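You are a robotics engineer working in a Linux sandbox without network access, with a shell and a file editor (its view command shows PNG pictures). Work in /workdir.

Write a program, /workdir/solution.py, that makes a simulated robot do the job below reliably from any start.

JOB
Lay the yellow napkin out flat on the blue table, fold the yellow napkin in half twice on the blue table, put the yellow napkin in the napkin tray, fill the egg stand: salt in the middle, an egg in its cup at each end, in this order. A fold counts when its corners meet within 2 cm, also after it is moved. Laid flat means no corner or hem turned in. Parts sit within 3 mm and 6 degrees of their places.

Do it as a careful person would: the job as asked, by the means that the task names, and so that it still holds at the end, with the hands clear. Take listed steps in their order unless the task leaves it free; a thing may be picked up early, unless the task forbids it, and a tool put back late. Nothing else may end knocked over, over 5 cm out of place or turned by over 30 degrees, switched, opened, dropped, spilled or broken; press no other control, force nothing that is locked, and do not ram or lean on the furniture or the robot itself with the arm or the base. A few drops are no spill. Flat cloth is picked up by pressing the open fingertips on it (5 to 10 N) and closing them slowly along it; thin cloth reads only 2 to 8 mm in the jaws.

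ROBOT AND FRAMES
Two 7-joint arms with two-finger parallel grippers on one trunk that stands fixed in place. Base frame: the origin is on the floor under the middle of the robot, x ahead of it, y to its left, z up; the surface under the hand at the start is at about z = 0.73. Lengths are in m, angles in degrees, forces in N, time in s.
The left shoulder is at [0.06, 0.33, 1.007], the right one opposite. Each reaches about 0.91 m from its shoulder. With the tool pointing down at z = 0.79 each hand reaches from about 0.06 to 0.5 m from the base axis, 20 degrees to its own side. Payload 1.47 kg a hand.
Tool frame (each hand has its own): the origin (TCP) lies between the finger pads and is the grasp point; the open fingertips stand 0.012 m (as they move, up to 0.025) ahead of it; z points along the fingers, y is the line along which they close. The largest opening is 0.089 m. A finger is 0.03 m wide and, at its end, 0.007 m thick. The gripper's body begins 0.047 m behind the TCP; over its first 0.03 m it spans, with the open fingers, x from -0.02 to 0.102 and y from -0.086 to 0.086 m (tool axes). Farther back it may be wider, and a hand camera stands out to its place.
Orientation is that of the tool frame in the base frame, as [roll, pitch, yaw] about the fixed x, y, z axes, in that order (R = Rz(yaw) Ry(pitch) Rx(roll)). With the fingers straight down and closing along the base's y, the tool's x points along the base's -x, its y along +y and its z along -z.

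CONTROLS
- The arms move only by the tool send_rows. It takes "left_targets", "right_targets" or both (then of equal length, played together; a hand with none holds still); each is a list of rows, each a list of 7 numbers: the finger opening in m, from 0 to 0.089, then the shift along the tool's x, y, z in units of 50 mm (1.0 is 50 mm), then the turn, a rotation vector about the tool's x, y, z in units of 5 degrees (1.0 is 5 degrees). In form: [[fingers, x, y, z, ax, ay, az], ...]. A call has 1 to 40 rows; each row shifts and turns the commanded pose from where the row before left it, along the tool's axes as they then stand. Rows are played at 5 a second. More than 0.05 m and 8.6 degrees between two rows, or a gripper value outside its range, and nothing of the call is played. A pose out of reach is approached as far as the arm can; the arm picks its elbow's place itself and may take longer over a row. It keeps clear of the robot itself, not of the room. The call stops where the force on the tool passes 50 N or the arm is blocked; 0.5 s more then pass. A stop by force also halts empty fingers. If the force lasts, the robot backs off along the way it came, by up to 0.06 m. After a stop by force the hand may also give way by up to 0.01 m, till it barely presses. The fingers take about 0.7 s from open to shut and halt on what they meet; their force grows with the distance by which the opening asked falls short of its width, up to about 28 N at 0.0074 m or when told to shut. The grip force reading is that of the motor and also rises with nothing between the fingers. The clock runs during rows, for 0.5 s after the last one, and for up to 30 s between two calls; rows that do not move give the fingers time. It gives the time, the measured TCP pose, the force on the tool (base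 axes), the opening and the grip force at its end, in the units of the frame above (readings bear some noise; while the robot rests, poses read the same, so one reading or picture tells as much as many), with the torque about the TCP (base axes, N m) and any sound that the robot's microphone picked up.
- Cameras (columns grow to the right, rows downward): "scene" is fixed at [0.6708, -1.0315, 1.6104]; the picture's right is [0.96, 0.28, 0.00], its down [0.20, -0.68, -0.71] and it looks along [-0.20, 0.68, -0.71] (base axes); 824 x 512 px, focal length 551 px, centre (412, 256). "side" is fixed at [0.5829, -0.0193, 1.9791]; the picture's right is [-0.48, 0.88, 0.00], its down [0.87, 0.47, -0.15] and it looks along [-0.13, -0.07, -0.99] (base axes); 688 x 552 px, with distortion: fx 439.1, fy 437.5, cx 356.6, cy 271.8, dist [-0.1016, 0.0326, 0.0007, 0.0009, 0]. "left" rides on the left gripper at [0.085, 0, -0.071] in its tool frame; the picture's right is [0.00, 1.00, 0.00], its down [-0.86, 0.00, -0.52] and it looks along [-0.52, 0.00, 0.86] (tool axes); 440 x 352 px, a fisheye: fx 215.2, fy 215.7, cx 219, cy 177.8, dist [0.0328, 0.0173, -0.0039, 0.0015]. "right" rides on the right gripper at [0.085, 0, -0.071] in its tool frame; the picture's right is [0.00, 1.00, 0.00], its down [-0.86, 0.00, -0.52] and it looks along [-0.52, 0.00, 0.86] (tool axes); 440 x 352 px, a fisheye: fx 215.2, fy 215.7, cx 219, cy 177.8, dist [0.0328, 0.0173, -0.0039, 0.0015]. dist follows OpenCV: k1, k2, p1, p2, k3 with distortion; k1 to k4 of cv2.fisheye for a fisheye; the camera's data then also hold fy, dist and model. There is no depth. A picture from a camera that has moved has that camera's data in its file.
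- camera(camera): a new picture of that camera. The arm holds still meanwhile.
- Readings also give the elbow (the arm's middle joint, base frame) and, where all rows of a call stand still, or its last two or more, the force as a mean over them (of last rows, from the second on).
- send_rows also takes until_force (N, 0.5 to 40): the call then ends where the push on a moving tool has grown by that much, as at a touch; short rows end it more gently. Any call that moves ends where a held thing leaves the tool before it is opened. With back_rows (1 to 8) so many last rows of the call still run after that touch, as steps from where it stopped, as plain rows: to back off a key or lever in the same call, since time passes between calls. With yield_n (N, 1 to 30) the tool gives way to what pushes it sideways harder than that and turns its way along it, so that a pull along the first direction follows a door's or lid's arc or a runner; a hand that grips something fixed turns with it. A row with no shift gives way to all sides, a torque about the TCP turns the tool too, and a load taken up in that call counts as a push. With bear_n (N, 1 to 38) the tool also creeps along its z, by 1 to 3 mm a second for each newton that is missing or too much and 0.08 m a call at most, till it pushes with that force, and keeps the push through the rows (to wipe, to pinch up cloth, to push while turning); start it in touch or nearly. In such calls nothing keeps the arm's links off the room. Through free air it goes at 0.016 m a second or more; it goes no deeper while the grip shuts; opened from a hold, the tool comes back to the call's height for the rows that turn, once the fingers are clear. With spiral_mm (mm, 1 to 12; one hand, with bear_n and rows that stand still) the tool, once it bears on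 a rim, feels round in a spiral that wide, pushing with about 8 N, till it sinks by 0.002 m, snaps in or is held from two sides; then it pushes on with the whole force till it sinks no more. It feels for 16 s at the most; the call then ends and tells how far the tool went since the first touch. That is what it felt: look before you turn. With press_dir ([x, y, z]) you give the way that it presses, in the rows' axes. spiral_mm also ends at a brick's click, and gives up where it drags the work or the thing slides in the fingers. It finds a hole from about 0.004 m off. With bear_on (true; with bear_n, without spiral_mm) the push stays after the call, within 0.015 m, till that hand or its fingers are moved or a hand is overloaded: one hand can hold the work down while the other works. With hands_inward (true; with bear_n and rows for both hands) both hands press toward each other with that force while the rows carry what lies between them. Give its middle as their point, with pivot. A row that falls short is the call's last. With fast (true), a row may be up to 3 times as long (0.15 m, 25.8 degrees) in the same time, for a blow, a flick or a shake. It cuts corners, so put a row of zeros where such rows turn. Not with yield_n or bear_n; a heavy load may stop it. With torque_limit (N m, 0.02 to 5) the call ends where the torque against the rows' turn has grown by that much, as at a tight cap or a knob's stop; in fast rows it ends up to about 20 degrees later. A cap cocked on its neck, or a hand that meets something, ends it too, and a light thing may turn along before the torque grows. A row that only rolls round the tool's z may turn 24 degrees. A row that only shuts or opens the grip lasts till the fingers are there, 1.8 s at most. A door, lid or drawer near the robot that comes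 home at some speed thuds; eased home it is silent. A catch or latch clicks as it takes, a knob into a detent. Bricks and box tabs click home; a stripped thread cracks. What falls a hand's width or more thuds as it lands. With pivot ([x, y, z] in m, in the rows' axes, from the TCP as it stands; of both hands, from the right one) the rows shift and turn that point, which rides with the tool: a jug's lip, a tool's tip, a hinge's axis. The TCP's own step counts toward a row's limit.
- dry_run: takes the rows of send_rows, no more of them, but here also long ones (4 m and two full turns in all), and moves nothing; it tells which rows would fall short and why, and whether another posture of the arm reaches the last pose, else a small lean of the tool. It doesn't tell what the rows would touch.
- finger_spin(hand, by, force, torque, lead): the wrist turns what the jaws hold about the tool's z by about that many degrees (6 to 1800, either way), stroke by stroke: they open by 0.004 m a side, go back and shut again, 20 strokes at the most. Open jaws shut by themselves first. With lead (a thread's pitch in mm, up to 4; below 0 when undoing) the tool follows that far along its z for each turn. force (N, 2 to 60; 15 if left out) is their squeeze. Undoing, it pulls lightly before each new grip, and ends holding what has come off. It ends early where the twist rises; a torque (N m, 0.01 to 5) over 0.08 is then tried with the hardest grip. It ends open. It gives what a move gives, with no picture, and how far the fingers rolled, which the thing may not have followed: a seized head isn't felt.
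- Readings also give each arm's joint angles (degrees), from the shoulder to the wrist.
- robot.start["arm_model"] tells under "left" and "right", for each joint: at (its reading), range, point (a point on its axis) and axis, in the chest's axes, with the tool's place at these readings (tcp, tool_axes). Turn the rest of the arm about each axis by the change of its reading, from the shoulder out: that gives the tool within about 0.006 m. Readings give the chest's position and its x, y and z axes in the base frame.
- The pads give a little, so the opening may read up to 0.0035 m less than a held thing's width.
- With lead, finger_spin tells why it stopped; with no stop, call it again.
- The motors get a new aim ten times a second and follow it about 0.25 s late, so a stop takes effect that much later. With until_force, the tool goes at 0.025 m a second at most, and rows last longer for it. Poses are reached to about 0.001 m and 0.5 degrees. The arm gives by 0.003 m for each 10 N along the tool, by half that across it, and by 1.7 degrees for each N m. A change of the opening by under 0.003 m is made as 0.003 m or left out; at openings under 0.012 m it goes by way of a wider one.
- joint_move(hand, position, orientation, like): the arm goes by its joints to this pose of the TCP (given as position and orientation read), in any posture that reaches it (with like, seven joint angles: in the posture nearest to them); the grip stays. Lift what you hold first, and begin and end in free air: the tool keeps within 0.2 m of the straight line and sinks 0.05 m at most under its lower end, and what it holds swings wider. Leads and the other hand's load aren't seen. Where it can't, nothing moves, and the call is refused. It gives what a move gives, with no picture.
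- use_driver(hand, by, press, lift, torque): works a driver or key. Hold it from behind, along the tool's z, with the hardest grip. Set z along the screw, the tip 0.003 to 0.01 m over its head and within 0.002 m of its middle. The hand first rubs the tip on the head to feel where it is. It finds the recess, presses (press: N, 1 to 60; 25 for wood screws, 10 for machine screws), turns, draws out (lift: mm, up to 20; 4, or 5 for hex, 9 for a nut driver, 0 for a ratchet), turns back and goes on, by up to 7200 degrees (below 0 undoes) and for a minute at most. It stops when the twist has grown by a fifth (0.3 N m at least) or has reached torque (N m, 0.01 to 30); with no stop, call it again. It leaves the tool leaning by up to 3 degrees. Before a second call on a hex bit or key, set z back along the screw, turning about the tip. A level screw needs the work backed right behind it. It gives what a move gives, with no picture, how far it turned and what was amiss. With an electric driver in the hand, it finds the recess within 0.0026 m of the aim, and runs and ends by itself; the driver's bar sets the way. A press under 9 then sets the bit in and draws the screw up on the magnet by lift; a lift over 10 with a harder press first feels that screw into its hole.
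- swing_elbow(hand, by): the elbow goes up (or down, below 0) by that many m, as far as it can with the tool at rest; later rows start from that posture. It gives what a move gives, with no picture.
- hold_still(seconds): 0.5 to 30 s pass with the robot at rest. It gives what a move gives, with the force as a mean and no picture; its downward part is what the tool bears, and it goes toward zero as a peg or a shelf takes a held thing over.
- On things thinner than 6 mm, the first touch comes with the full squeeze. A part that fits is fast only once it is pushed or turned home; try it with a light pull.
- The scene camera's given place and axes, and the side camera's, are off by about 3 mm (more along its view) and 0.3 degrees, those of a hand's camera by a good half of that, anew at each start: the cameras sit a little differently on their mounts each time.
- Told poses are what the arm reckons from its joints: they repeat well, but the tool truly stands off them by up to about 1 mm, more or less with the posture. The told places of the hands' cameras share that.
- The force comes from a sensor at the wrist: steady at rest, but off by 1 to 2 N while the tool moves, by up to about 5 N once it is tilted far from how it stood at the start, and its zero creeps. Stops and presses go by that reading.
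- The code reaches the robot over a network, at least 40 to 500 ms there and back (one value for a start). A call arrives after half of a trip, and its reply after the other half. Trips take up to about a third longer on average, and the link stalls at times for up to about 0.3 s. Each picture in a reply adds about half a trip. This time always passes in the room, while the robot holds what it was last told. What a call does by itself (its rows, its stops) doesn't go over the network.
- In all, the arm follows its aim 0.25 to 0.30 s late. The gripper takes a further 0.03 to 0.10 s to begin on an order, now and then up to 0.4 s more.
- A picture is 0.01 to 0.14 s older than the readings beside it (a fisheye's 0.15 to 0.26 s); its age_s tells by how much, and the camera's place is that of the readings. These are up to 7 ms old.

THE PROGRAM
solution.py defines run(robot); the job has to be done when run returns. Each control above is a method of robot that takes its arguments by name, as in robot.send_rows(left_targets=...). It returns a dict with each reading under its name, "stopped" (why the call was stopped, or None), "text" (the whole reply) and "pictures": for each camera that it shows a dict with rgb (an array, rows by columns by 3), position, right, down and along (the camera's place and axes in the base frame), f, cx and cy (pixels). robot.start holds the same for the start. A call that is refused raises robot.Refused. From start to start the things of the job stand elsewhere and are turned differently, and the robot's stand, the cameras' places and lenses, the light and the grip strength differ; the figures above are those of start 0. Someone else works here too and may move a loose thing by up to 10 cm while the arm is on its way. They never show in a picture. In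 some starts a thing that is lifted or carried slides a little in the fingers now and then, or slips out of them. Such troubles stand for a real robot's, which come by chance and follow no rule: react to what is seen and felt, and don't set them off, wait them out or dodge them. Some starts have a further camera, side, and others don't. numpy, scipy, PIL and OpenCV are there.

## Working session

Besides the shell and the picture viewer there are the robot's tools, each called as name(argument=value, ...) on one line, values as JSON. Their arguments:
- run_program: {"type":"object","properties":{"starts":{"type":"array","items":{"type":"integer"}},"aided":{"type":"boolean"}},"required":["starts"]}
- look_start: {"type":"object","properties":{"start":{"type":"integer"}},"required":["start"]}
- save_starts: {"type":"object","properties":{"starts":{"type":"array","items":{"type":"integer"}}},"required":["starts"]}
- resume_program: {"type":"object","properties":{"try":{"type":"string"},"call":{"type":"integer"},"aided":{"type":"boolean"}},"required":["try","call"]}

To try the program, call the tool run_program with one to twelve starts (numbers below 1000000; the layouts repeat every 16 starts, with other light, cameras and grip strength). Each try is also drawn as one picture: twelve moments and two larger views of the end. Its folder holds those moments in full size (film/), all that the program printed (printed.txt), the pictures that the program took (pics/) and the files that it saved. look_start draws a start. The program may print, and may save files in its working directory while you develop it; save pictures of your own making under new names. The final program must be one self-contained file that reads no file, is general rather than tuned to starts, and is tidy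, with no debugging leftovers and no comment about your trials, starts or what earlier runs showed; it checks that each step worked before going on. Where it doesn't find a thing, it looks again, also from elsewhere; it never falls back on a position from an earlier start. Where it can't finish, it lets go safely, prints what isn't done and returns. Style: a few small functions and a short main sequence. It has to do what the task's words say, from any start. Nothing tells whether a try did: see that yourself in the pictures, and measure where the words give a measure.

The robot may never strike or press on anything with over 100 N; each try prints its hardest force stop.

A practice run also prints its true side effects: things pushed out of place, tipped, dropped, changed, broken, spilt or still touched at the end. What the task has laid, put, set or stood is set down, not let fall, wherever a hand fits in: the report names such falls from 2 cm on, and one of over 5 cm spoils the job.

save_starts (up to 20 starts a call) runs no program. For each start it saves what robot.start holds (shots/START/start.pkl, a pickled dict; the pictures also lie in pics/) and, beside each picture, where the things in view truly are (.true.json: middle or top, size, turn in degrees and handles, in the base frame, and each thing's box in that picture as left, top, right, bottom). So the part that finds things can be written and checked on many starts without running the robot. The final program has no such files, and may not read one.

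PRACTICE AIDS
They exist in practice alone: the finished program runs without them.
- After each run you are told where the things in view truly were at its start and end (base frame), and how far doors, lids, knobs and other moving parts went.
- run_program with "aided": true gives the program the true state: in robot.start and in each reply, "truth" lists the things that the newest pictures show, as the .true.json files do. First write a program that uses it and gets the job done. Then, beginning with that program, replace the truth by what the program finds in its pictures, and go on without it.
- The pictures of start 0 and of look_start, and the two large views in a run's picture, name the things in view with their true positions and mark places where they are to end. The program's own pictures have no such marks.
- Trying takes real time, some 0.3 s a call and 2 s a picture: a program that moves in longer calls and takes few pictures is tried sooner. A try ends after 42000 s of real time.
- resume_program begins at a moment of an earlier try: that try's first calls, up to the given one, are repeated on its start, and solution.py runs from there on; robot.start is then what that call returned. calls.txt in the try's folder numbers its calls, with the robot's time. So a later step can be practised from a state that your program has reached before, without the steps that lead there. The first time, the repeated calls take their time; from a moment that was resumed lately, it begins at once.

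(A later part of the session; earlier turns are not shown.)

```bash
cd /workdir && cat src/e_place.py
```

```text
# ---------------------------------------------------------------- the table and what stands on it

SMALL = ['stand', 'holder', 'egg', 'egg', 'cup', 'cup', 'salt']
CLEAR = 0.865                                             # TCP height that passes over everything


def eye(xy, height, yaw):
    """The pose from which a hand's camera sees a place clear of its own fingers."""
    return at(xy + heading(yaw) * (0.085 - 0.27 * height), TABLE + height - 0.071), down(yaw), OPEN


class Table:
    """The table's front and left edges, and the rigid things on it."""

    def __init__(self, arms):
        arms.travel({h: ((0.33, 0.27 * SIDE[h], 1.08), down(0), OPEN) for h in HANDS})
        self.front, self.left = table_edges(arms.picture('left'))
        self.things = []
        self.survey(arms, {'left': SMALL, 'right': ['tray']})

    def spot(self, from_front, from_left):
        return np.array([self.front + from_front, self.left - from_left])

    def all(self, kind):
        return [t for t in self.things if t.kind == kind]

    def one(self, kind):
        return self.all(kind)[0]

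    def on_top(self, xy):
        return (xy[..., 0] > self.front - 0.005) & (xy[..., 0] < self.front + 0.55) & (np.abs(self.left - 0.51 - xy[..., 1]) < 0.5)

    def survey(self, arms, wanted):
        """Finds the kinds wanted of each hand's camera, from further places if need be."""
        middles = {'left': self.spot(0.18, 0.23), 'right': self.spot(0.23, 0.76)}
        for shift, yaw in (((0, 0), 0), ((0.02, 0), 90), ((-0.04, 0.08), 45), ((0.04, 0.14), 135)):
            arms.travel({h: eye(middles[h] + np.multiply(shift, (1, -SIDE[h])), 0.4, yaw * SIDE[h]) for h in wanted})
            for hand, kinds in wanted.items():
                view = Overhead(arms.picture(hand), middles[hand], 0.34)
                self.things = [t for t in self.things if t.kind not in kinds]
                self.things += find(view, kinds, self.on_top(view.xy), self.things)
            wanted = {h: kinds for h, kinds in wanted.items() if any(len(self.all(k)) < kinds.count(k) for k in kinds)}
            if not wanted:
                return
        raise Failed('not everything was found on the table')

    def room(self, xy, skip=None):
        """Free table around these places."""
        return np.min([t.gap(xy) for t in self.things if t is not skip], 0)

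    def leeway(self, points, skip=()):
        """How near these points in space come to the things, or to the cabinet at the table's left end."""
        gaps = [np.maximum(t.gap(points[:, :2]), points[:, 2] - t.top()) for t in self.things if t not in skip]
        return np.min([*gaps, np.maximum(self.left - points[:, 1], points[:, 2] - 0.9)])

    def floor(self, xy, margin, skip=()):
        """The height of what lies under these places, or within the margin of them."""
        return np.max([np.where(t.gap(xy) < margin, t.top(), TABLE) for t in self.things if t not in skip], 0)


class Patch:
    """A square of table for the napkin, with its own axes: away from the robot, and to the left."""

    def __init__(self, centre, yaw):
        self.centre, self.yaw = np.asarray(centre), yaw
        self.away, self.left = heading(yaw), heading(yaw + 90)
        self.corners = box(centre, (CLOTH, CLOTH), yaw)

    def point(self, away, left):
        return self.centre + away * self.away + left * self.left


def choose_patch(table):
    """The best place for the open napkin between the things that have to stay."""
    centres = table.spot(0, 0) + np.mgrid[0.175:0.28:0.01, -0.58:-0.36:0.005].reshape(2, -1).T
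    fixed = np.concatenate([resample(box(t.xy, BLOCKS[t.kind], t.yaw), 40) for t in table.things if t.kind in BLOCKS])
    loose = np.array([t.xy for t in table.things if t.kind not in BLOCKS])
    choices = []
    for yaw in range(-16, 17, 4):
        outside = lambda points: np.abs((points - centres[:, None]) @ np.c_[heading(yaw), heading(yaw + 90)]).max(-1) - CLOTH / 2
        depth = box((0, 0), (CLOTH, CLOTH), yaw)[:, 0].max()
        room, edge = outside(fixed).min(1), centres[:, 0] - depth - table.front
        merit = (np.minimum(room, 0.02) + 0.2 * np.minimum(room, 0.05) + np.minimum(edge, 0.02) - 0.0002 * abs(yaw)
                 - 0.002 * (outside(loose) < 0.06).sum(1) - 0.15 * np.maximum(0, centres[:, 0] + depth - 0.68))
        choices.append((merit.max(), Patch(centres[merit.argmax()], yaw)))
    return best(choices)[1]


# ---------------------------------------------------------------- moving cups, eggs and salt

DEPTH = {'cup': 0.009, 'egg': 0.018, 'salt': 0.017}       # of a thing's waist ahead of the TCP
SQUEEZE = {'cup': 0.006, 'egg': 0.004, 'salt': 0.006}
RIMS = {'salt': (TABLE + 0.02, 0.0165), 'cup': (TABLE + 0.02, 0.019), 'egg': (TABLE + 0.0575, 0.025)}     # of what takes each
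PROBES = np.array([(0, 0, 0), (1.6, 0, 0), (-1.6, 0, 0), (0, 1.4, 0), (0, -1.4, 0), (3.2, 0, 0), (-3.2, 0, 0)]) / 1000


def rise(arms):
    return {'left': (at(arms.position('left'), max(CLEAR, arms.position('left')[2])),)}


def look_down(arms, xy, yaw=180):
    """A picture from the left camera, right above this place."""
    p = at(xy + 0.085 * heading(yaw), CLEAR)
    arms.travel(rise(arms), {'left': (p, reaching('left', p, yaw), 0.02)}, {})
    return arms.picture('left')


def find_rim(arms, table, kind, index, yaw=180):
    """The middle of the hole or cup in the stand that is to take this kind; looks for the stand anew if it is not there."""
    for attempt in range(3):
        stand = table.one('stand')
        hole = holes(stand)[index]
        merit, centre = fit_circle(look_down(arms, hole, yaw), hole, *RIMS[kind])
        log('rim', kind, index, merit, (centre - hole) * 1000)
        if merit > 0.68:
            stand.xy += centre - hole
            return centre
        table.survey(arms, {'left': SMALL})
    raise Failed(f'the place for the {kind} in the egg stand is not to be seen')


def calibrate(arms, table):
    """Finds how the left camera sits on its mount: its error turns with the hand, the stand does not."""
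    first, second = (find_rim(arms, table, 'salt', 0, yaw) for yaw in (90, 270))
    if np.linalg.norm(second - first) < 0.014:
        arms.lens_offset['left'] += down(90).T @ at(second - first, 0) / 2
    log('lens', arms.lens_offset['left'] * 1000)


def locate(arms, table, thing):
    """Fits a thing closely from right above it, following it if it has moved; False if it is not seen."""
    others = [t for t in table.things if t is not thing]
    for attempt in range(4):
        aim, pic = thing.xy, look_down(arms, thing.xy)
        view = Overhead(pic, aim, 0.2, thing.waist()[2])
        rough = find(view, [thing.kind], table.on_top(view.xy) & (np.linalg.norm(view.xy - aim, axis=-1) < 0.15), others)
        if not rough:
            return False
        merit, found = fit_from_above(pic, rough[0], table.floor(rough[0].xy, 0, [t for t in table.things if t.kind in RADIUS]))
        note_things(arms, view, [found], merit)
        vars(thing).update(vars(found))
        if np.linalg.norm(thing.xy - aim) < 0.009:
            return merit > 0.5
    return False


def still_there(arms, thing):
    view = Overhead(arms.picture('left'), thing.xy, 0.09, thing.waist()[2])
    contrast, seen = refine(view, likeness(view, thing.kind), thing)
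    log('still', contrast, (seen.xy - thing.xy) * 1000)
    return contrast > 0.15 and np.linalg.norm(seen.xy - thing.xy) < 0.008


def grasp_pose(thing, yaw, lean=0):
    """The left hand's pose for a thing, leaning over its top by so much if it lies."""
    axes = reaching('left', thing.waist() + UP * 0.02, yaw) @ turn((0, 1, 0), -lean)
    return thing.waist() + axes @ (0.006 * (lean > 0 and thing.kind == 'egg'), 0, -DEPTH[thing.kind]), axes


def grasp_yaw(table, thing, skip=None):
    """The yaw at which the left hand has the most room at a thing."""
    beneath = [t for t in table.things if t is skip or t.gap(thing.xy) < 0]

    def merit(yaw):
        p, axes = grasp_pose(thing, yaw)
        return min(0.02, table.leeway(hand_points(p, axes, 2 * RADIUS[thing.kind] + 0.022), beneath)) - 0.05 * abs(axes[2, 1]) - 2e-5 * abs(yaw - 135)
    return max([yaw for yaw in thing.yaw % 180 + np.array([0, 180]) if yaw < 325] if thing.lying else range(30, 271, 15), key=merit)


class Hold:
    """A thing in the left hand, and the hand's pose in that thing's own axes."""

    def __init__(self, arms, thing):
        hand = arms.axes('left')
        offset = hand.T @ (arms.position('left') - thing.waist()) * (1, 0, 1)
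        self.arms, self.thing, self.axes = arms, thing, thing.axes().T @ hand
        self.offset, self.body = self.axes @ offset, (thing.body() - thing.waist()) @ hand - offset

    def pose(self, goal):
        return goal.waist() + goal.axes() @ self.offset, goal.axes() @ self.axes

    def firm(self):
        return self.arms.state['left_grasp_force'] > 2.5 and abs(self.arms.width('left') - 2 * RADIUS[self.thing.kind]) < 0.005


def release(arms, thing):
    arms.move({'left': (None, None, 2 * RADIUS[thing.kind] + 0.015)}, {'rows': 1},
              {'left': (arms.position('left') + UP * 0.03,), 'step': 0.015}, rise(arms))


def pick(arms, table, thing, lean=0):
    """Looks closely and takes a thing; None if that fails."""
    size = 2 * RADIUS[thing.kind]
    for attempt in range(3):
        if not locate(arms, table, thing):
            return None
        yaw = (thing.yaw + 180) % 360 if lean and thing.lying else grasp_yaw(table, thing)
        p, axes = grasp_pose(thing, yaw, lean * thing.lying)
        arms.move({'left': (at(p, CLEAR), axes)}, {'left': (at(p, max(0.82, thing.top() + 0.035)), None, size + 0.022)}, {'rows': 2})
        if still_there(arms, thing):
            break
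    else:
        return None
    arms.move({'left': (p, axes)}, {'rows': 1}, step=0.005, until_force=6)
    if arms.position('left')[2] < p[2] + (0.02 if thing.lying else 0.005):
        arms.move({'left': (None, None, size - SQUEEZE[thing.kind])})
        thing.yaw = thing.yaw if thing.lying else yaw
        hold = Hold(arms, thing)
        log('picked', thing.kind, arms.width('left'), arms.state['left_grasp_force'], arms.position('left') - p)
        if hold.firm():
            return hold
    release(arms, thing)


def carry(arms, table, hold, goal):
    """Takes what is held to just above the goal, no higher than the things on the way demand."""
    start, end = (pack('left', *pose, arms.grip['left']) for pose in ((arms.position('left'), arms.axes('left')), hold.pose(goal)))
    poses = [unpack(v) for v in np.linspace(start, end, 6 + int(np.linalg.norm((end - start)[:3]) / 0.02))]
    bodies = [np.r_[p + hold.body @ axes.T, hand_points(p, axes, opening)] for p, axes, opening in poses]
    lifts = [(table.floor(body[:, :2], 0.012, [hold.thing]) + 0.008 - body[:, 2]).max() for body in bodies]
    lifts = ndimage.maximum_filter1d(np.maximum(lifts, 0.008), 3)
    arms.move(*({'left': (p + UP * lift, axes)} for (p, axes, _), lift in zip(poses, lifts)), step=0.025)


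def lower(arms, hold, goal, shift):
    """Lowers what is held till it touches; gives how high above the goal that was."""
    p, axes = hold.pose(goal)
    p = p + axes @ shift
    arms.move({'left': (at(p, arms.position('left')[2] + 0.003 * shift.any()), axes)}, {'rows': 1})
    arms.move({'left': (p - UP * 0.012,)}, step=0.0025, until_force=3)
    log('lower', goal.kind, shift * 1000, (arms.position('left') - p) * 1000, arms.width('left'))
    return arms.position('left')[2] - p[2]


def put(arms, table, hold, goal):
    """Sets down what is held. If it does not go into its hole, after some feeling about, it is set aside instead."""
    snug = goal.foot > TABLE and goal.kind != 'egg'
    slack, high = 0.005 if snug else 0.018, np.inf
    carry(arms, table, hold, goal)
    for shift in PROBES if snug else PROBES[:1]:
        if hold.firm() and high > slack:
            high = lower(arms, hold, goal, shift)
    held = hold.firm()
    if held and goal.foot > TABLE and not -0.006 < high < slack:
        put(arms, table, hold, spare_place(table, hold.thing))
        return False
    if held:
        vars(hold.thing).update(vars(goal))
    release(arms, goal)
    return held


def free_spot(table, merit):
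    """The place on the table that the left hand reaches with the most merit."""
    grid = np.mgrid[table.front + 0.04:0.68:0.01, table.left - 0.55:table.left - 0.06:0.01].reshape(2, -1).T
    return grid[np.argmax(merit(grid) + in_reach('left', np.c_[grid, np.full(len(grid), 0.78)], down(0)))]


def spare_place(table, thing, patch=None):
    """Somewhere to leave a thing as it is: a standing egg in its holder, the rest on free table outside the patch."""
    if thing.kind == 'egg' and not thing.lying:
        hole = max(holes(table.one('holder')), key=lambda xy: min(t.gap(xy) for t in table.all('egg') if t is not thing))
        place = Thing('egg', hole, foot=SEATS['holder', 'egg'])
    else:
        def merit(xy):
            room = np.minimum(table.room(xy, thing), gap(patch.corners, xy) - 0.03 if patch else 1)
            return np.minimum(room, 0.06) - 0.01 * np.linalg.norm(xy - thing.xy, axis=1)
        place = Thing(thing.kind, free_spot(table, merit), thing.yaw, lying=thing.lying)
    if not place.lying:
        place.yaw = grasp_yaw(table, place, thing)
    return place


def clear_patch(arms, table, patch):
    """Sets aside what stands in the napkin's way."""
    for attempt in range(10):
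        thing = next((t for t in table.things if t.kind in RADIUS and t.foot == TABLE and gap(patch.corners, t.xy) < 0.06), None)
        if thing is None:
            return
        hold = pick(arms, table, thing)
        if hold:
            put(arms, table, hold, spare_place(table, thing, patch))
        table.survey(arms, {'left': SMALL})
    raise Failed('the table is not clear for the napkin')


def bench(table, thing):
    """A place with room for the hand to lean both ways over a thing that lies with its top away from the robot."""
    def merit(xy):
        room = np.min([table.room(xy + (x, y), thing) for x in np.linspace(-0.1, 0.1, 5) for y in (-0.04, 0, 0.04)], 0)
        reached = in_reach('left', np.c_[xy + (0.01, 0), np.full(len(xy), 0.77)], down(180) @ turn((0, 1, 0), -30))
        return np.minimum(room, 0.04) - 0.02 * np.linalg.norm(xy - thing.xy, axis=1) + reached * (xy[:, 1] < table.left - 0.11)
    return free_spot(table, merit)


def take_upright(arms, table, thing):
    """Takes a thing so that it can be set upright. One that lies is laid on free table and taken with a leaning hand."""
    hold = pick(arms, table, thing)
    if hold and thing.lying:
        hold = put(arms, table, hold, Thing(thing.kind, bench(table, thing), lying=True)) and pick(arms, table, thing, lean=30)
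        if hold and thing.kind != 'egg':
            hold = put(arms, table, hold, Thing(thing.kind, thing.xy)) and pick(arms, table, thing)
    return hold


def seat(arms, table, kind, index):
    """Brings a thing of this kind to its place in the stand and looks at whether it sits there."""
    rim, stand = find_rim(arms, table, kind, index), table.one('stand')
    choose = max if index == 2 else min
    thing = choose(table.all(kind), key=lambda t: np.linalg.norm(t.xy - holes(stand)[1]))
    hold = take_upright(arms, table, thing)
    if not hold or not put(arms, table, hold, Thing(kind, rim, stand.yaw % 180 - 90 * thing.lying, SEATS['stand', kind])):
        return False
    merit, centre = fit_circle(look_down(arms, rim), rim, thing.foot + WIDEST[kind], RADIUS[kind])
    log('sits', kind, merit, (centre - rim) * 1000)
    return merit > 0.45 and np.linalg.norm(centre - rim) < 0.003


def fill_stand(arms, table):
    arms.travel({'right': aside('right', (0, table.left - 0.4))})
    table.survey(arms, {'left': SMALL})
    for kind, index in (('salt', 0), ('cup', 1), ('cup', 2), ('egg', 1), ('egg', 2)):
        for attempt in range(5):
            done = seat(arms, table, kind, index)
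            log('SEAT', kind, index, done, seated(arms))
            if done:
                break
            table.survey(arms, {'left': [kind] * SMALL.count(kind)})
        else:
            raise Failed(f'the {kind} is not in its place in the egg stand')
```

```bash
cd /workdir && cat src/f_napkin.py src/g_cloth.py src/y_debug.py src/z_main.py dev/z_napkin.py
```

```text
# ---------------------------------------------------------------- reading the napkin

STRIPE = 0.025
STRIPE_MARGINS = (0.017, 0.042)         # between the outer stripes and their hems


def normal(v):
    return np.array([-v[1], v[0]])


def meeting(p, u, q, v):
    """Where the line through p along u meets the line through q along v."""
    return p + u * cross(q - p, v) / cross(u, v)


def straight_run(points):
    """For how many points an outline runs on without a kink."""
    for i in range(22, len(points) - 10):
        behind, ahead = unit(points[i] - points[max(4, i - 45)]), unit(points[i + 10] - points[i])
        if behind @ ahead < np.cos(np.radians(24)) or behind @ unit(points[22] - points[4]) < np.cos(np.radians(32)):
            bends = [unit(points[j] - points[j - 10]) @ unit(points[j + 10] - points[j]) for j in range(i, min(i + 10, len(points) - 10))]
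            return i + int(np.argmin(bends))
    return len(points) - 10


class Outline:
    """The napkin as seen from above: its rim, counterclockwise, and those of its own corners that lie open."""

    def __init__(self, view, mask):
        self.view, self.rim = view, trace(view, mask)
        self.middle = view.xy[mask].mean(0)
        self.spread = cv2.contourArea(self.rim.astype(np.float32)) / CLOTH ** 2
        self.white = (view.yellow < 0.66 * np.percentile(view.yellow[mask], 70)).astype(np.float32)
        back, ahead = np.roll(self.rim, 12, 0) - self.rim, np.roll(self.rim, -12, 0) - self.rim
        angle = np.degrees(np.arctan2(cross(ahead, back), (ahead * back).sum(1))) % 360
        self.tips = np.flatnonzero((angle == ndimage.minimum_filter1d(angle, 25, mode='wrap')) & (angle < 135))
        self.corners = [i for i in self.tips if self.corner_match(i) > 0.58]

    def walk(self, i, way):
        return self.rim[(i + way * np.arange(360)) % len(self.rim)]

    def corner_match(self, i):
        """A corner of the cloth is square, with a stripe at its margin along one of its hems."""
        ahead, back = self.walk(i, 1), self.walk(i, -1)
        flanks = unit(ahead[40] - ahead[8]), unit(back[40] - back[8])
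        if abs(flanks[0] @ flanks[1]) > 0.32:
            return 0.0
        apex = meeting(ahead[8], flanks[0], back[8], flanks[1])
        inner = np.r_[np.linspace(0.002, 0.006, 3), STRIPE - np.linspace(0.002, 0.006, 3)]
        outer = np.r_[-np.linspace(0.002, 0.006, 3), STRIPE + np.linspace(0.002, 0.006, 3)]

        def whiteness(along, across, offsets):
            grid = np.stack(np.meshgrid(np.arange(0.008, 0.06, 0.003), offsets), -1)
            return self.view.sample(self.white, apex + grid @ np.array([along, across])).mean()
        return max(whiteness(a, b, margin + error + inner) - whiteness(a, b, margin + error + outer)
                   for a, b in itertools.permutations(flanks) for margin in STRIPE_MARGINS for error in (-0.002, 0, 0.002))

    def hems(self):
        """The runs of hem that start at open corners, the longest first, each with its sense of turning."""
        runs = [(self.walk(i, way), way) for i in self.corners for way in (1, -1)]
        return sorted(((points[:straight_run(points)], way) for points, way in runs), key=lambda run: -len(run[0]))

    def quadrangle(self):
        """The corners of the four lines that fit the rim best, counterclockwise."""
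        rough = cv2.boxPoints(cv2.minAreaRect(self.rim.astype(np.float32)))
        rough = rough[::1 if cross(rough[1] - rough[0], rough[2] - rough[1]) > 0 else -1]
        lines = []
        for a, b in zip(rough, np.roll(rough, -1, 0)):
            share = (self.rim - a) @ (b - a) / ((b - a) @ (b - a))
            side = self.rim[(np.abs(share - 0.5) < 0.36) & (cross(unit(b - a), self.rim - self.middle) < 0)]
            lines.append(cv2.fitLine(side.astype(np.float32), cv2.DIST_L1, 0, 1e-4, 1e-3).reshape(2, 2))
        return np.array([meeting(p, u, q, v) for (u, p), (v, q) in zip(np.roll(lines, 1, 0), lines)], float)

    def sides(self):
        corners = self.quadrangle()
        return np.linalg.norm(np.roll(corners, -1, 0) - corners, axis=1)

    def is_flat(self):
        if len(self.corners) < 4 or self.spread < 0.9:
            return False
        blunt = max(np.linalg.norm(self.rim - corner, axis=1).min() for corner in self.quadrangle())
        return blunt < 0.009 and self.sides().min() > CLOTH - 0.016


def aside(hand, xy):
    return at((0.38, xy[1] + SIDE[hand] * 0.3), 1.06), down(270 * SIDE[hand]), OPEN


def view_napkin(arms, table, xy):
    """Looks from above, and again from elsewhere while the napkin is not wholly in view."""
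    others = [table.spot(0.2, 0.5), table.spot(0.2, 0.25), table.spot(0.2, 0.75)]
    for attempt in range(5):
        xy = np.clip(xy, table.spot(0.1, 0.8), table.spot(0.26, 0.25))
        arms.travel({'right': eye(xy, 0.42, -270), 'left': aside('left', (0, min(xy[1], table.left - 0.4)))})
        view = Overhead(arms.picture('right'), xy, 0.32)
        mask = napkin_mask(view) & (view.xy[..., 0] > table.front - 0.03)
        if mask.sum() < 3000:
            xy = others[attempt % 3]
            continue
        outline = Outline(view, mask)
        note(arms, outline)
        if np.abs(outline.rim[:, 1] - xy[1]).max() < 0.22 or np.abs(outline.middle[1] - xy[1]) < 0.03:
            return outline
        xy = outline.middle
    raise Failed('the napkin is not in view')


# ---------------------------------------------------------------- handling cloth

INSET = 0.015           # from a corner to the middle of the fingers
HELD = 0.0011           # the jaws read more than this with cloth between them
TUNE = dict(bite=0.02, margin=0.005, press=6)


class Grip:
    """A pinch across the cloth's edge: one finger starts just outside it, the other stands a bite inside."""

    def __init__(self, hand, edge, inward, yaw, bite=None, margin=None):
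        bite, margin = bite or TUNE['bite'], margin or TUNE['margin']
        self.hand, self.inward, self.yaw, self.opening, self.bite = hand, inward, yaw, bite + margin, bite
        self.start, self.xy = edge + inward * (bite - margin) / 2, edge + inward * bite

    def room(self, table):
        fingers = resample(box(self.start, (self.opening + 0.02, 0.03), bearing(self.inward)), 16)
        return min(table.room(fingers).min(), fingers[:, 0].min() + 0.006 - table.front)

    def slope(self):
        """How far the reach tips one fingertip over the other, as a sine."""
        return abs(tips_at(self.hand, self.xy, 0, self.yaw)[1][2, 1])


def tips_at(hand, xy, height, yaw):
    """The pose that puts the fingertips so high over this place on the table."""
    axes = reaching(hand, at(xy, TABLE + height + TIPS), yaw)
    return at(xy, TABLE + height + 0.015 * abs(axes[2, 0])) - TIPS * axes[:, 2], axes


def over(grips, height):
    return {g.hand: (*tips_at(g.hand, g.start, height, g.yaw), g.opening) for g in grips}


def slant_of(left, right):
    return (bearing(left - right) + 90) % 360 - 180


def two_grips(arms, table, edges, inwards, **bite):
    """Grips for both hands at two places on the edge, cameras turned away from each other; None if there are none."""
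    choices = []
    for order in (1, -1):
        slant, grips = slant_of(*edges[::order]), []
        for hand, edge, inward in zip(HANDS, edges[::order], inwards[::order]):
            yaw = slant + 270 * SIDE[hand]
            if abs(yaw) > 310 and np.linalg.norm(edges[0] - edges[1]) > 0.24:
                yaw -= 180 * SIDE[hand]
            grips.append(Grip(hand, edge, inward, yaw + (bearing(inward) - yaw) % 180 - 90, **bite))
        if abs(slant) < 115 and all(abs(g.yaw) < 338 and g.room(table) > 0 and g.slope() < 0.25 for g in grips):
            choices.append((max(g.slope() for g in grips) + 0.002 * abs(slant), grips))
    return next((grips for _, grips in sorted(choices, key=lambda c: c[0]) if arms.can(over(grips, 0.12), over(grips, 0))), None)


def holding(arms, hands):
    return [h for h in hands if arms.width(h) > HELD]


def pinch(arms, grips):
    """Gathers the cloth against the inner fingers and lifts it a little; lets go again unless every hand holds."""
    hands = [g.hand for g in grips]
    if arms.travel(over(grips, 0.12)) or arms.move(over(grips, 0.02), {**over(grips, 0.002), 'step': 0.009}):
        let_go(arms, hands)
        return False
    arms.move({'rows': 3}, {'rows': 4, **{g.hand: (tips_at(g.hand, g.xy, 0.002, g.yaw)[0], None, 0.0) for g in grips}}, bear_n=TUNE['press'])
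    widths = [arms.width(h) for h in hands]
    peek(arms, hands, 'shut')
    arms.move({g.hand: tips_at(g.hand, g.xy + 0.012 * g.inward, 0.025, g.yaw) for g in grips}, step=0.012)
    log('pinch', TUNE, [(g.hand[0], np.round(g.xy, 3).tolist(), round(g.yaw), round(float(g.slope()), 2)) for g in grips], widths, [arms.width(h) for h in hands])
    peek(arms, hands, 'lift')
    if holding(arms, hands) == hands:
        return True
    arms.move({g.hand: tips_at(g.hand, g.xy, 0.005, g.yaw) for g in grips}, step=0.015)
    let_go(arms, hands)
    return False


def let_go(arms, hands):
    arms.move({'rows': 2, **{h: (None, None, 0.035) for h in hands}}, {'step': 0.02, **{h: (arms.position(h) + UP * 0.04,) for h in hands}},
              {h: (at(arms.position(h), max(CLEAR, arms.position(h)[2] + 0.04)),) for h in hands})


def trail(arms, patch, hand, hang):
    """Hangs the napkin from one hand and trails it onto the table, away from the robot."""
    yaw = SIDE[hand] * min((90, 270), key=lambda y: abs(y - abs(np.degrees(pack(hand, UP, arms.axes(hand), 0)[6]))))
    lifted = at((arms.position(hand)[:2] + patch.centre) / 2, max(1.0, arms.position(hand)[2]))
    arms.move({hand: (lifted, reaching(hand, lifted, yaw))} if lifted[2] > arms.position(hand)[2] else {},
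              {hand: tips_at(hand, patch.point(-0.16, 0), hang + 0.01, yaw)}, {'rows': 2})
    log('hung', arms.width(hand), napkin(arms, True))
    arms.move({hand: tips_at(hand, patch.point(0.13, 0), hang - 0.27, yaw)},
              {hand: tips_at(hand, patch.point(0.21, 0), 0.012, yaw)}, step=0.035)
    let_go(arms, [hand])


def shake_out(arms, table, patch, outline, attempt):
    """Takes an open corner, else the tip that stands out farthest, and trails the napkin from it."""
    def merit(i):
        return np.linalg.norm(outline.rim[i] - outline.middle) + 0.1 * (i in outline.corners) - 0.1 * outline.rim[i][0]
    choices = []
    for i in sorted({*outline.tips, *range(0, len(outline.rim), 40)}, key=lambda i: -merit(i) - 0.03 * (i in outline.tips)):
        tip, inward = outline.rim[i], unit(outline.walk(i, 1)[25] + outline.walk(i, -1)[25] - 2 * outline.rim[i] + 0.02 * unit(outline.middle - outline.rim[i]))
        hand = min(HANDS, key=lambda h: np.linalg.norm(from_shoulder(h, at(tip, TABLE))))
        grip = Grip(hand, tip, inward, wrist_yaw(hand, bearing(inward) + 90), 0.034, 0.008)
        if grip.room(table) > 0 and grip.slope() < 0.25 and all(np.linalg.norm(grip.xy - g.xy) > 0.05 for g, _ in choices):
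            choices.append((grip, 0.43 if i in outline.corners else 0.39))
    if not choices:
        raise Failed('there is no room to take hold of the napkin')
    grip, hang = choices[attempt % len(choices)]
    other = HANDS[grip.hand == 'left']
    arms.travel({other: aside(other, patch.centre)})
    if not pinch(arms, [grip]):
        return False
    trail(arms, patch, grip.hand, hang)
    return True


def spread(arms, patch, grips, run, corner_side):
    """Lifts the napkin by a run of its hem, draws that taut and lays the napkin down, moving away from the robot."""
    if not pinch(arms, grips):
        return False
    left, right = (g.xy for g in grips)
    span, slant = np.linalg.norm(left - right), slant_of(left, right)
    turned = {g.hand: SIDE[g.hand] * min((90, 270), key=lambda y: abs(SIDE[g.hand] * y + slant - g.yaw)) for g in grips}

    def line(middle, height, yaw, length):
        return {h: tips_at(h, middle + SIDE[h] * heading(yaw + 90) * length / 2, height, yaw + turned[h]) for h in HANDS}
    whole = run > CLOTH - 0.04
    hang = np.hypot(CLOTH, CLOTH - run) - grips[0].bite
    far, offset = (CLOTH / 2 - grips[0].bite, 0) if whole else (CLOTH / 2 + 0.01, corner_side * max(0, 0.11 - span / 2))
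    start, middle = patch.point(far - hang - 0.015, offset), (left + right) / 2 + 0.04 * grips[0].inward
    arms.move(line(middle, 0.15, slant, span - 0.004), *(
        line(middle + k * (start - middle), min(hang + 0.01, 0.15 + 0.4 * k), slant + k * (patch.yaw - slant), span - 0.004)
        for k in (0.3, 0.55, 0.8, 1)), step=0.04)
    if len(holding(arms, HANDS)) == 2:
        arms.move(line(start, hang + 0.01, patch.yaw, min(span + 0.05, CLOTH)), step=0.005, until_force=2)
        log('stretched', span, np.linalg.norm(arms.position('left') - arms.position('right')), arms.state['left_force'], napkin(arms, True))
        span = np.linalg.norm(arms.position('left') - arms.position('right')) - 0.006
    if len(holding(arms, HANDS)) == 2:
        arms.move(line(start, hang, patch.yaw, span), line(patch.point(far - 0.03, offset), 0.025, patch.yaw, span),
                  {**line(patch.point(far, offset), 0.005, patch.yaw, span), 'step': 0.015}, step=0.035)
        peek(arms, HANDS, 'laid')
    elif holding(arms, HANDS):
        hand, = holding(arms, HANDS)
        other = HANDS[hand == 'left']
        arms.move({other: (arms.position(other) + [0, 0.05 * SIDE[other], 0.05], None, OPEN)}, {other: aside(other, patch.centre)})
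        trail(arms, patch, hand, 0.4)
        return True
    let_go(arms, HANDS)
    return True


def spread_by_hem(arms, table, patch, outline):
    """Spreads the napkin by the longest run of hem that both hands can take; None if there is none."""
    inset = round(INSET * 1000)
    for points, way in outline.hems():
        for run in range(len(points), max(105, len(points) - 90), -25):
            hem = points[:run]
            inwards = [way * normal(unit(b - a)) for a, b in ((hem[5], hem[50]), (hem[-55], hem[-8]))]
            grips = two_grips(arms, table, [hem[inset], hem[-inset]], inwards)
            if grips:
                corner = min(grips, key=lambda g: np.linalg.norm(g.xy - hem[0]))
                log('HEM', run, len(points))
                return spread(arms, patch, grips, min(CLOTH, run / 1000), SIDE[corner.hand])
    return None


def lay_out(arms, table, patch):
    misses = 0
    for attempt in range(8):
        outline = view_napkin(arms, table, patch.centre)
        if outline.is_flat():
            return outline
        retune()
        done = spread_by_hem(arms, table, patch, outline) if misses < 2 else None
        if done is None:
            log('TRAIL')
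            done = shake_out(arms, table, patch, outline, misses)
        misses = 0 if done else misses + 1
    outline = view_napkin(arms, table, patch.centre)
    if outline.is_flat():
        return outline
    raise Failed('the napkin is not laid flat')


def side_facing(outline, way):
    """The napkin's corners, counterclockwise, beginning with the side that faces this way."""
    corners = outline.quadrangle()
    return np.roll(corners, -np.argmax((corners + np.roll(corners, -1, 0)) @ way), 0)


def fold(arms, table, outline, ways):
    """Lays one side of the napkin onto the opposite one: the first of these sides that both hands can take."""
    for way in ways:
        a, b, c, d = side_facing(outline, way)
        ends = [a + INSET * unit(b - a), b - INSET * unit(b - a)]
        grips = two_grips(arms, table, ends, [normal(unit(b - a))] * 2)
        if grips:
            break
    else:
        raise Failed('there is no room to fold the napkin')
    if not pinch(arms, grips):
        return None
    goals = [d + INSET * unit(c - d), c - INSET * unit(c - d)]
    goals = {g.hand: min(goals, key=lambda p: np.linalg.norm(p - g.xy)) - g.bite * normal(unit(b - a)) for g in grips}
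    rise = 0.36 * np.linalg.norm(d - a)
    arms.move(*({g.hand: tips_at(g.hand, g.xy + (goals[g.hand] - g.xy) * (1 - np.cos(t)) / 2, 0.008 + rise * np.sin(t), g.yaw)
                 for g in grips} for t in np.linspace(0.5, np.pi, 9)), step=0.03)
    peek(arms, HANDS, 'fold')
    let_go(arms, HANDS)
    return way


def stow(arms, table, outline, way):
    """Draws the folded napkin by its side into the tray."""
    tray = table.one('tray')
    a, b, c, d = side_facing(outline, way)
    inward = normal(unit(b - a))
    grip = Grip('right', (a + b) / 2, inward, wrist_yaw('right', bearing(inward) + 90), 0.03, 0.006)
    arms.travel({'left': aside('left', outline.middle)})
    if not pinch(arms, [grip]):
        return False
    ahead = max((heading(tray.yaw + 90 * k) for k in range(4)), key=lambda v: v @ (unit(tray.xy - outline.middle) - inward))
    yaw = grip.yaw + np.degrees(np.arctan2(cross(-inward, ahead), -inward @ ahead))
    end = tray.xy + ahead * (CLOTH / 4 - grip.bite)
    arms.move({'right': tips_at('right', grip.xy, 0.06, grip.yaw)}, {'right': tips_at('right', tray.xy - 0.14 * ahead, 0.07, yaw)},
              {'right': tips_at('right', end - 0.02 * ahead, 0.05, yaw)}, {'right': tips_at('right', end, 0.014, yaw), 'step': 0.015}, step=0.025)
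    peek(arms, ['right'], 'tray')
    let_go(arms, ['right'])
    return True

# ---- debugging
ARMS = []
NOTES = [0]
RNG = []


def log(*items):
    def short(v):
        if isinstance(v, (float, np.floating)):
            return f'{v:.3f}'
        if isinstance(v, np.ndarray):
            return str(np.round(v, 4).tolist())
        if isinstance(v, dict) and 'own_corners' in v:
            return f"own={v['own_corners']} top={v['top_z']} open={v['lies_open']}"
        return v.split('; the commanded')[0][:200] if isinstance(v, str) else str(v)
    with open('log.txt', 'a') as f:
        f.write(f"{ARMS[0].state['time']:6.1f} " + ' '.join(short(v) for v in items) + '\n')


def napkin(arms, fresh=False):
    if fresh:
        arms.state.update(arms.robot.camera(camera='scene'))
    t = arms.state.get('truth') or []
    found = [o for o in (t['things'] if isinstance(t, dict) else t) if o['name'] == 'yellow napkin']
    return found[0] if found else None


def retune():
    if not RNG:
        RNG.append(np.random.default_rng(int(abs(ARMS[0].robot.start['left_position'][0]) * 1e4)))
    TUNE['bite'], TUNE['margin'] = [(0.016, 0.005), (0.022, 0.005), (0.03, 0.005), (0.026, -0.006), (0.034, -0.006)][RNG[0].integers(5)]


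def peek(arms, hands, tag):
    NOTES[0] += 1
    crops = [arms.picture(h)['rgb'][140:290, 145:295, ::-1] for h in hands]
    im = cv2.resize(np.hstack(crops + [np.zeros_like(crops[0])] * (2 - len(crops))), None, fx=2, fy=2, interpolation=cv2.INTER_CUBIC)
    cv2.putText(im, f"{arms.state['time']:.0f} {tag} {TUNE['bite']} {TUNE['margin']} {[round(arms.width(h) * 1000, 1) for h in hands]}", (5, 290), 0, .8, (0, 255, 0), 2)
    cv2.imwrite(f'peek_{NOTES[0]:02d}_{tag}.png', im)


def note(arms, o):
    pic = dict(arms.state['pictures']['right'], hue=arms.hue['right'])
    view = Overhead(pic, o.view.xy.mean((0, 1)), 0.26)
    im = np.ascontiguousarray(cv2.remap(pic['rgb'], view.uv, None, cv2.INTER_CUBIC)[::-1, ::-1, ::-1])
    px = lambda p: tuple(int(round(x)) for x in (np.array(im.shape[1::-1]) - 1 - (np.asarray(p[:2]) - view.origin)[::-1] / view.cell))
    for h, _ in o.hems():
        cv2.polylines(im, [np.array([px(p) for p in h])], False, (0, 0, 255), 1)
    for i in o.corners:
        cv2.putText(im, f'{o.corner_match(i):.2f}', px(o.rim[i]), 0, .7, (255, 255, 255), 2)
    n = napkin(arms)
    for p in n['own_corners'] if n else []:
        cv2.drawMarker(im, px(p), (0, 255, 0), 0, 12, 2)
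    cv2.putText(im, f"t={arms.state['time']:.0f} a={o.spread:.2f}", (5, 510), 0, 1, (0, 0, 0), 2)
    NOTES[0] += 1
    cv2.imwrite(f'nap_{NOTES[0]:02d}.png', im)
    log('view', NOTES[0], o.spread, len(o.corners), np.round(o.sides(), 3), n)


def note_things(arms, view, found, merit):
    pic = [p for p in arms.state['pictures'].values()][-1]
    im = np.ascontiguousarray(cv2.remap(pic['rgb'], view.uv, None, cv2.INTER_CUBIC)[..., ::-1])
    names = {'cup': 'egg cup', 'egg': 'boiled egg', 'salt': 'salt shaker', 'holder': 'pulp egg holder', 'stand': 'egg stand', 'tray': 'tray'}
    NOTES[0] += 1
    for t in found:
        cv2.polylines(im, [np.round((view.silhouette(t.body()) - view.origin) / view.cell * 8).astype(np.int32)[:, ::-1]], True, (0, 0, 255), 1, cv2.LINE_AA, 3)
        T = arms.state.get('truth') or []
        T = [o.get('centre', o.get('top')) for o in (T['things'] if isinstance(T, dict) else T) if o['name'] == names[t.kind]]
        error = min((t.xy - c[:2] for c in T), key=np.linalg.norm) * 1000 if T else None
        log('seen', NOTES[0], t.kind, t.xy, t.foot, 'lying' if t.lying else '', round(t.yaw), merit, 'err', None if error is None else np.round(error, 1))
    cv2.imwrite(f'thing_{NOTES[0]:02d}.png', im[::-1, ::-1])


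def seated(arms):
    T = arms.state.get('truth') or []
    T = T['things'] if isinstance(T, dict) else T
    stand = [o['centre'] for o in T if o['name'] == 'egg stand']
    if not stand:
        return 'no stand in truth'
    rel = lambda o: np.round((np.array(o['centre']) - stand[0]) * 1000).astype(int).tolist()[:2]
    return ' '.join(f"{o['name'].split()[-1]}{rel(o)}z{o['foot_top_z'][0]}t{o['tilt']}".replace(' ', '') for o in T
                    if o['name'] in ('egg cup', 'boiled egg', 'salt shaker') and abs(rel(o)[0]) < 40)


def run(robot):
    arms = Arms(robot)
    ARMS.append(arms)
    try:
        table = Table(arms)
        calibrate(arms, table)
        patch = choose_patch(table)
        clear_patch(arms, table, patch)
        fill_stand(arms, table)
    except Exception:
        import traceback
        log(*traceback.format_exc().split('\n')[-6:])


def run(robot):
    arms = Arms(robot)
    ARMS.append(arms)
    try:
        table = Table(arms)
        patch = choose_patch(table)
        log('patch', patch.centre, patch.yaw, [round(float(t.gap(resample(patch.corners)).min()), 3) for t in table.things if t.kind in BLOCKS])
        clear_patch(arms, table, patch)
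        outline = lay_out(arms, table, patch)
        for ways in ([-patch.left, patch.left], [-patch.away, patch.away]):
            for attempt in range(2):
                retune()
                way = fold(arms, table, outline, ways)
                outline = view_napkin(arms, table, patch.centre)
                if way is not None:
                    break
        stow(arms, table, outline, -patch.left)
        view_napkin(arms, table, table.one('tray').xy)
    except Exception:
        import traceback
        log(*traceback.format_exc().split('\n')[-6:])
```

```bash
cd /workdir && sh build.sh && timeout 500 python3 dev/t_stand.py 1 1 2>&1 | tail -15; cat dev/fake.py dev/t_fake.py dev/util.py dev/synth.py dev/naps.py dev/t_room.py
```

```text
 172.8 SEAT egg 2 True shaker[-31,-139]z0.73t0
let go salt [0.514 0.074] 0.73 [0. 0. 1.]
let go salt [0.665 0.17 ] 0.7405 [ 0. -0.  1.]
let go cup [0.665 0.106] 0.7405 [-0. -0.  1.]
let go cup [0.665 0.234] 0.7405 [-0. -0.  1.]
let go egg [0.6649 0.1061] 0.765 [-0. -0.  1.]
let go egg [0.4141 0.0341] 0.73 [ 1.   -0.01 -0.03]
let go egg [0.665  0.2341] 0.765 [ 0.   -0.01  1.  ]
11.548604726791382 stand [0.665 0.17 ]
"""kinematic stand-in for syntax checks; napkin views come from a list of pictures"""
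import numpy as np,pickle,sys
from scipy.spatial.transform import Rotation as R
from util import truth,load
class Fake:
    class Refused(Exception): pass
    def __init__(s,i,pics=None):
        s.start=pickle.load(open(f'/workdir/shots/{i}/start.pkl','rb')); s.start['truth']=truth(i); s.r=dict(s.start); s.pics=pics or []
    def play(s,k,r):
        n=0; f=3 if k.get('fast') else 1
        for h in('left','right'):
            rows=k.get(h+'_targets')
            if not rows: continue
            assert len(rows)<=40; n=len(rows)
            p=np.array(r[h+'_position']); A=R.from_euler('xyz',r[h+'_orientation'],degrees=True)
            for w in rows:
                assert np.linalg.norm(w[1:4])<=f*1.0001 and np.linalg.norm(w[4:])*5<=f*8.6 and 0<=w[0]<=.089,w
                p=p+A.apply(np.array(w[1:4])*.05); A=A*R.from_rotvec(np.array(w[4:])*5,degrees=True)
            r[h+'_position']=p.tolist(); r[h+'_orientation']=A.as_euler('xyz',degrees=True).tolist(); r[h+'_width']=max(.002,w[0])
        r['time']+=.2*n+.6
    def send_rows(s,**k):
        s.play(k,s.r); return dict(s.r)
    def dry_run(s,**k):
        s.play(dict(k,fast=True),dict(s.r)); return dict(text='every row is in reach')
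    def camera(s,camera):
        s.r['time']+=.4
        napkin=camera=='right' and s.pics and abs(s.r['right_position'][2]-1.079)<.003
        r=dict(s.r); r['pictures']={camera:s.pics.pop(0) if napkin else dict(s.start['pictures'][camera])}; return r
import sys,os,time,glob
sys.path.insert(0,'/workdir'); sys.path.insert(0,'/workdir/dev')
os.makedirs('/tmp/fk',exist_ok=True); os.chdir('/tmp/fk'); os.system('rm -f /tmp/fk/*')
from fake import Fake
from util import load
from synth import paint
import solution
fs=[load(f) for f in sorted(glob.glob('/workdir/runs/005_start0/pics/*_right.png'))[2:]]
pics=[fs[0],fs[2],paint(fs[2],(.453,-.188),(.324,.33),3),paint(fs[2],(.453,-.105),(.324,.167),3),paint(fs[2],(.535,-.105),(.165,.167),3)]
t=time.time()
try: solution.run(Fake(0,pics))
finally: print(time.time()-t); os.system("sed 's/own=.*//' log.txt | cut -c1-250 | tail -%s"%(sys.argv[1] if len(sys.argv)>1 else 30))
import json,cv2,numpy as np,glob,pickle
def load(f):
    d=json.load(open(f[:-4]+'.json'))
    d={k:(np.array(v) if isinstance(v,list) else v) for k,v in d.items()}
    d['rgb']=cv2.imread(f)[:,:,::-1].copy()
    if f.endswith(('left.png','right.png')):
        import os,sys; sys.path.insert(0,'/workdir'); import solution
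        first=sorted(glob.glob(os.path.dirname(f)+'/*_'+f.split('_')[-1]))[:2][-1]
        d['hue']=solution.table_hue(dict(rgb=cv2.imread(first)[:,:,::-1]))
    return d
def truth(i):
    out={}
    for f in glob.glob(f'/workdir/shots/{i}/pics/*.true.json'):
        for o in json.load(open(f))['things']:
            out[(o['name'],tuple(o.get('centre',o.get('top'))))]=o
    return list(out.values())
def sheet(ims,cols,path):
    h=max(i.shape[0] for i in ims); w=max(i.shape[1] for i in ims)
    ims=[cv2.copyMakeBorder(i,0,h-i.shape[0]+2,0,w-i.shape[1]+2,0) for i in ims]
    while len(ims)%cols: ims.append(np.zeros_like(ims[0]))
    cv2.imwrite(path,np.vstack([np.hstack(ims[j:j+cols]) for j in range(0,len(ims),cols)])[:,:,::-1])
def project(pic,pts):
    v=np.asarray(pts,float)-pic['position']
    x,y,z=v@pic['right'],v@pic['down'],v@pic['along']
    r=np.maximum(np.hypot(x,y),1e-9)
    k=pic.get('dist',[0]*5)
    if pic.get('model')=='fisheye':
        t=np.arctan2(r,z); s=t*np.polyval([k[3],k[2],k[1],k[0],1],t*t)/r
    else:
        z=np.maximum(z,1e-6); s=np.polyval([k[1],k[0],1],(r/z)**2)/z
    return np.stack([pic['cx']+pic['f']*s*x,pic['cy']+pic.get('fy',pic['f'])*s*y],-1)
def overhead(pic,x0,x1,y0,y1,z=.73,res=.001):
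    X,Y=np.meshgrid(np.arange(x1,x0,-res),np.arange(y1,y0,-res),indexing='ij')
    uv=project(pic,np.stack([X,Y,np.full_like(X,z)],-1)).astype(np.float32)
    return cv2.remap(pic['rgb'],uv[...,0]-.5,uv[...,1]-.5,cv2.INTER_CUBIC)
def centre(i):
    T=truth(i)
    for o in T:
        if o['name']=='blue table': return o['top'][0],o['top'][1]
    o=[o for o in T if o['name']=='egg stand'][0]['centre']; return o[0]-.014,o[1]-.335
"""paints a flat or folded napkin into a picture"""
import numpy as np,cv2
from util import project
def paint(pic,centre,size,yaw=0):
    pic=dict(pic); pic.pop('tints',None); im=cv2.resize(pic['rgb'],None,fx=4,fy=4)
    c,s=np.cos(np.radians(yaw)),np.sin(np.radians(yaw))
    def fill(x0,x1,y0,y1,col):
        P=np.array([[x0,y0],[x1,y0],[x1,y1],[x0,y1]]); P=np.concatenate([np.linspace(a,b,30) for a,b in zip(P,np.roll(P,-1,0))])
        P=P@np.array([[c,s],[-s,c]])+centre
        cv2.fillPoly(im,[np.round(project(pic,np.c_[P,np.full(len(P),.73)])*4).astype(np.int32)],col)
    a,b=size[0]/2,size[1]/2
    fill(-.2,.2,-.2,.2,(125,160,195)); fill(-a,a,-b,b,(190,150,30))
    for o in(.042,.162,.282):
        if o+.025<2*a: fill(-a+o,-a+o+.025,-b,b,(205,200,175))
    pic['rgb']=cv2.resize(im,None,fx=.25,fy=.25,interpolation=cv2.INTER_AREA); return pic
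"""one row of napkin views per run folder, labelled with the action that followed"""
import sys,glob,cv2,numpy as np,re
size=int(sys.argv[1]); rows=[]
for d in sys.argv[2:]:
    lines=open(d+'/log.txt').read().split('\n'); ims=[]
    for k,l in enumerate(lines):
        m=re.search(r' view (\d+)',l)
        if not m: continue
        nxt=[]
        for x in lines[k+1:]:
            if ' view ' in x: break
            w=x.split()
            if len(w)>1 and w[1].isupper(): nxt.append(w[1][:5]+(w[2] if w[1]=='HEM' else ''))
        im=cv2.resize(cv2.imread(f'{d}/nap_{int(m[1]):02d}.png'),(size,size),interpolation=cv2.INTER_AREA)
        cv2.putText(im,d.split('start')[1]+' '+' '.join(nxt[:3]),(2,14),0,.48,(0,0,160),1,cv2.LINE_AA); ims.append(im)
    rows.append(ims)
n=min(max(map(len,rows)),1980//size)
out=[]
for r in rows:
    for j in range(0,len(r),n):
        part=r[j:j+n]; out.append(np.hstack(part+[np.zeros((size,size,3),np.uint8)]*(n-len(part))))
cv2.imwrite('/workdir/v/m.jpg',np.vstack(out))
import sys
sys.path[:0]=['/workdir','/workdir/dev']
import numpy as np,cv2,solution as S
from util import truth,centre,sheet
KIND={'egg cup':'cup','boiled egg':'egg','salt shaker':'salt','pulp egg holder':'holder','napkin tray':'tray'}
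def table(i):
    xt,yt=centre(i); t=S.Table.__new__(S.Table); t.front,t.left=xt-.281,yt+.51; T=truth(i)
    t.things=[S.Thing('stand',(xt+.014,yt+.335),90)]+[S.Thing(KIND[o['name']],o['centre'][:2],o.get('yaw',0)) for o in T if o['name'] in KIND and 'centre' in o]
    if not t.all('tray'):
        o=[o for o in T if o['name']=='tray'][0]; t.things.append(S.Thing('tray',o['top'][:2],o['yaw']))
    return t
if __name__=='__main__':
    ims=[]
    for i in range(16):
        t=table(i); p=S.choose_patch(t); blocks=[b for b in t.things if b.kind in S.BLOCKS]
        def room(a,l):
            pts=np.array([p.point(a*(.165-k),l*.165) for k in(0,.03)])
            for d in np.arange(0,.1,.001):
                if min(b.gap(pts+l*d*p.left).min() for b in blocks)<0: break
            return int(d*1000)
        print(i,'front %.2f'%t.front,np.round(p.centre,3),p.yaw,'NL FL NR FR',[room(a,l) for l in(1,-1) for a in(-1,1)],'min',{b.kind:int(1000*b.gap(S.resample(p.corners)).min()) for b in blocks})
        im=np.full((240,420,3),255,np.uint8); px=lambda q:np.round(np.c_[(t.left-q[:,1])*400+6,(t.front+.57-q[:,0])*400+4]).astype(np.int32)
        cv2.polylines(im,[px(S.box(t.spot(.281,.51),(.562,1.02),0))],True,(0,0,0)); cv2.polylines(im,[px(p.corners)],True,(200,160,0),2)
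        for b in t.things: cv2.polylines(im,[px(S.box(b.xy,S.BLOCKS[b.kind],b.yaw) if b.kind in S.BLOCKS else b.xy+S.RADIUS[b.kind]*S.CIRCLE)],True,(0,0,200))
        cv2.putText(im,f'{i} f={t.front:.2f}',(10,22),0,.5,(0,0,0)); ims.append(im)
    sheet(ims,4,'/workdir/v/m.jpg')
```

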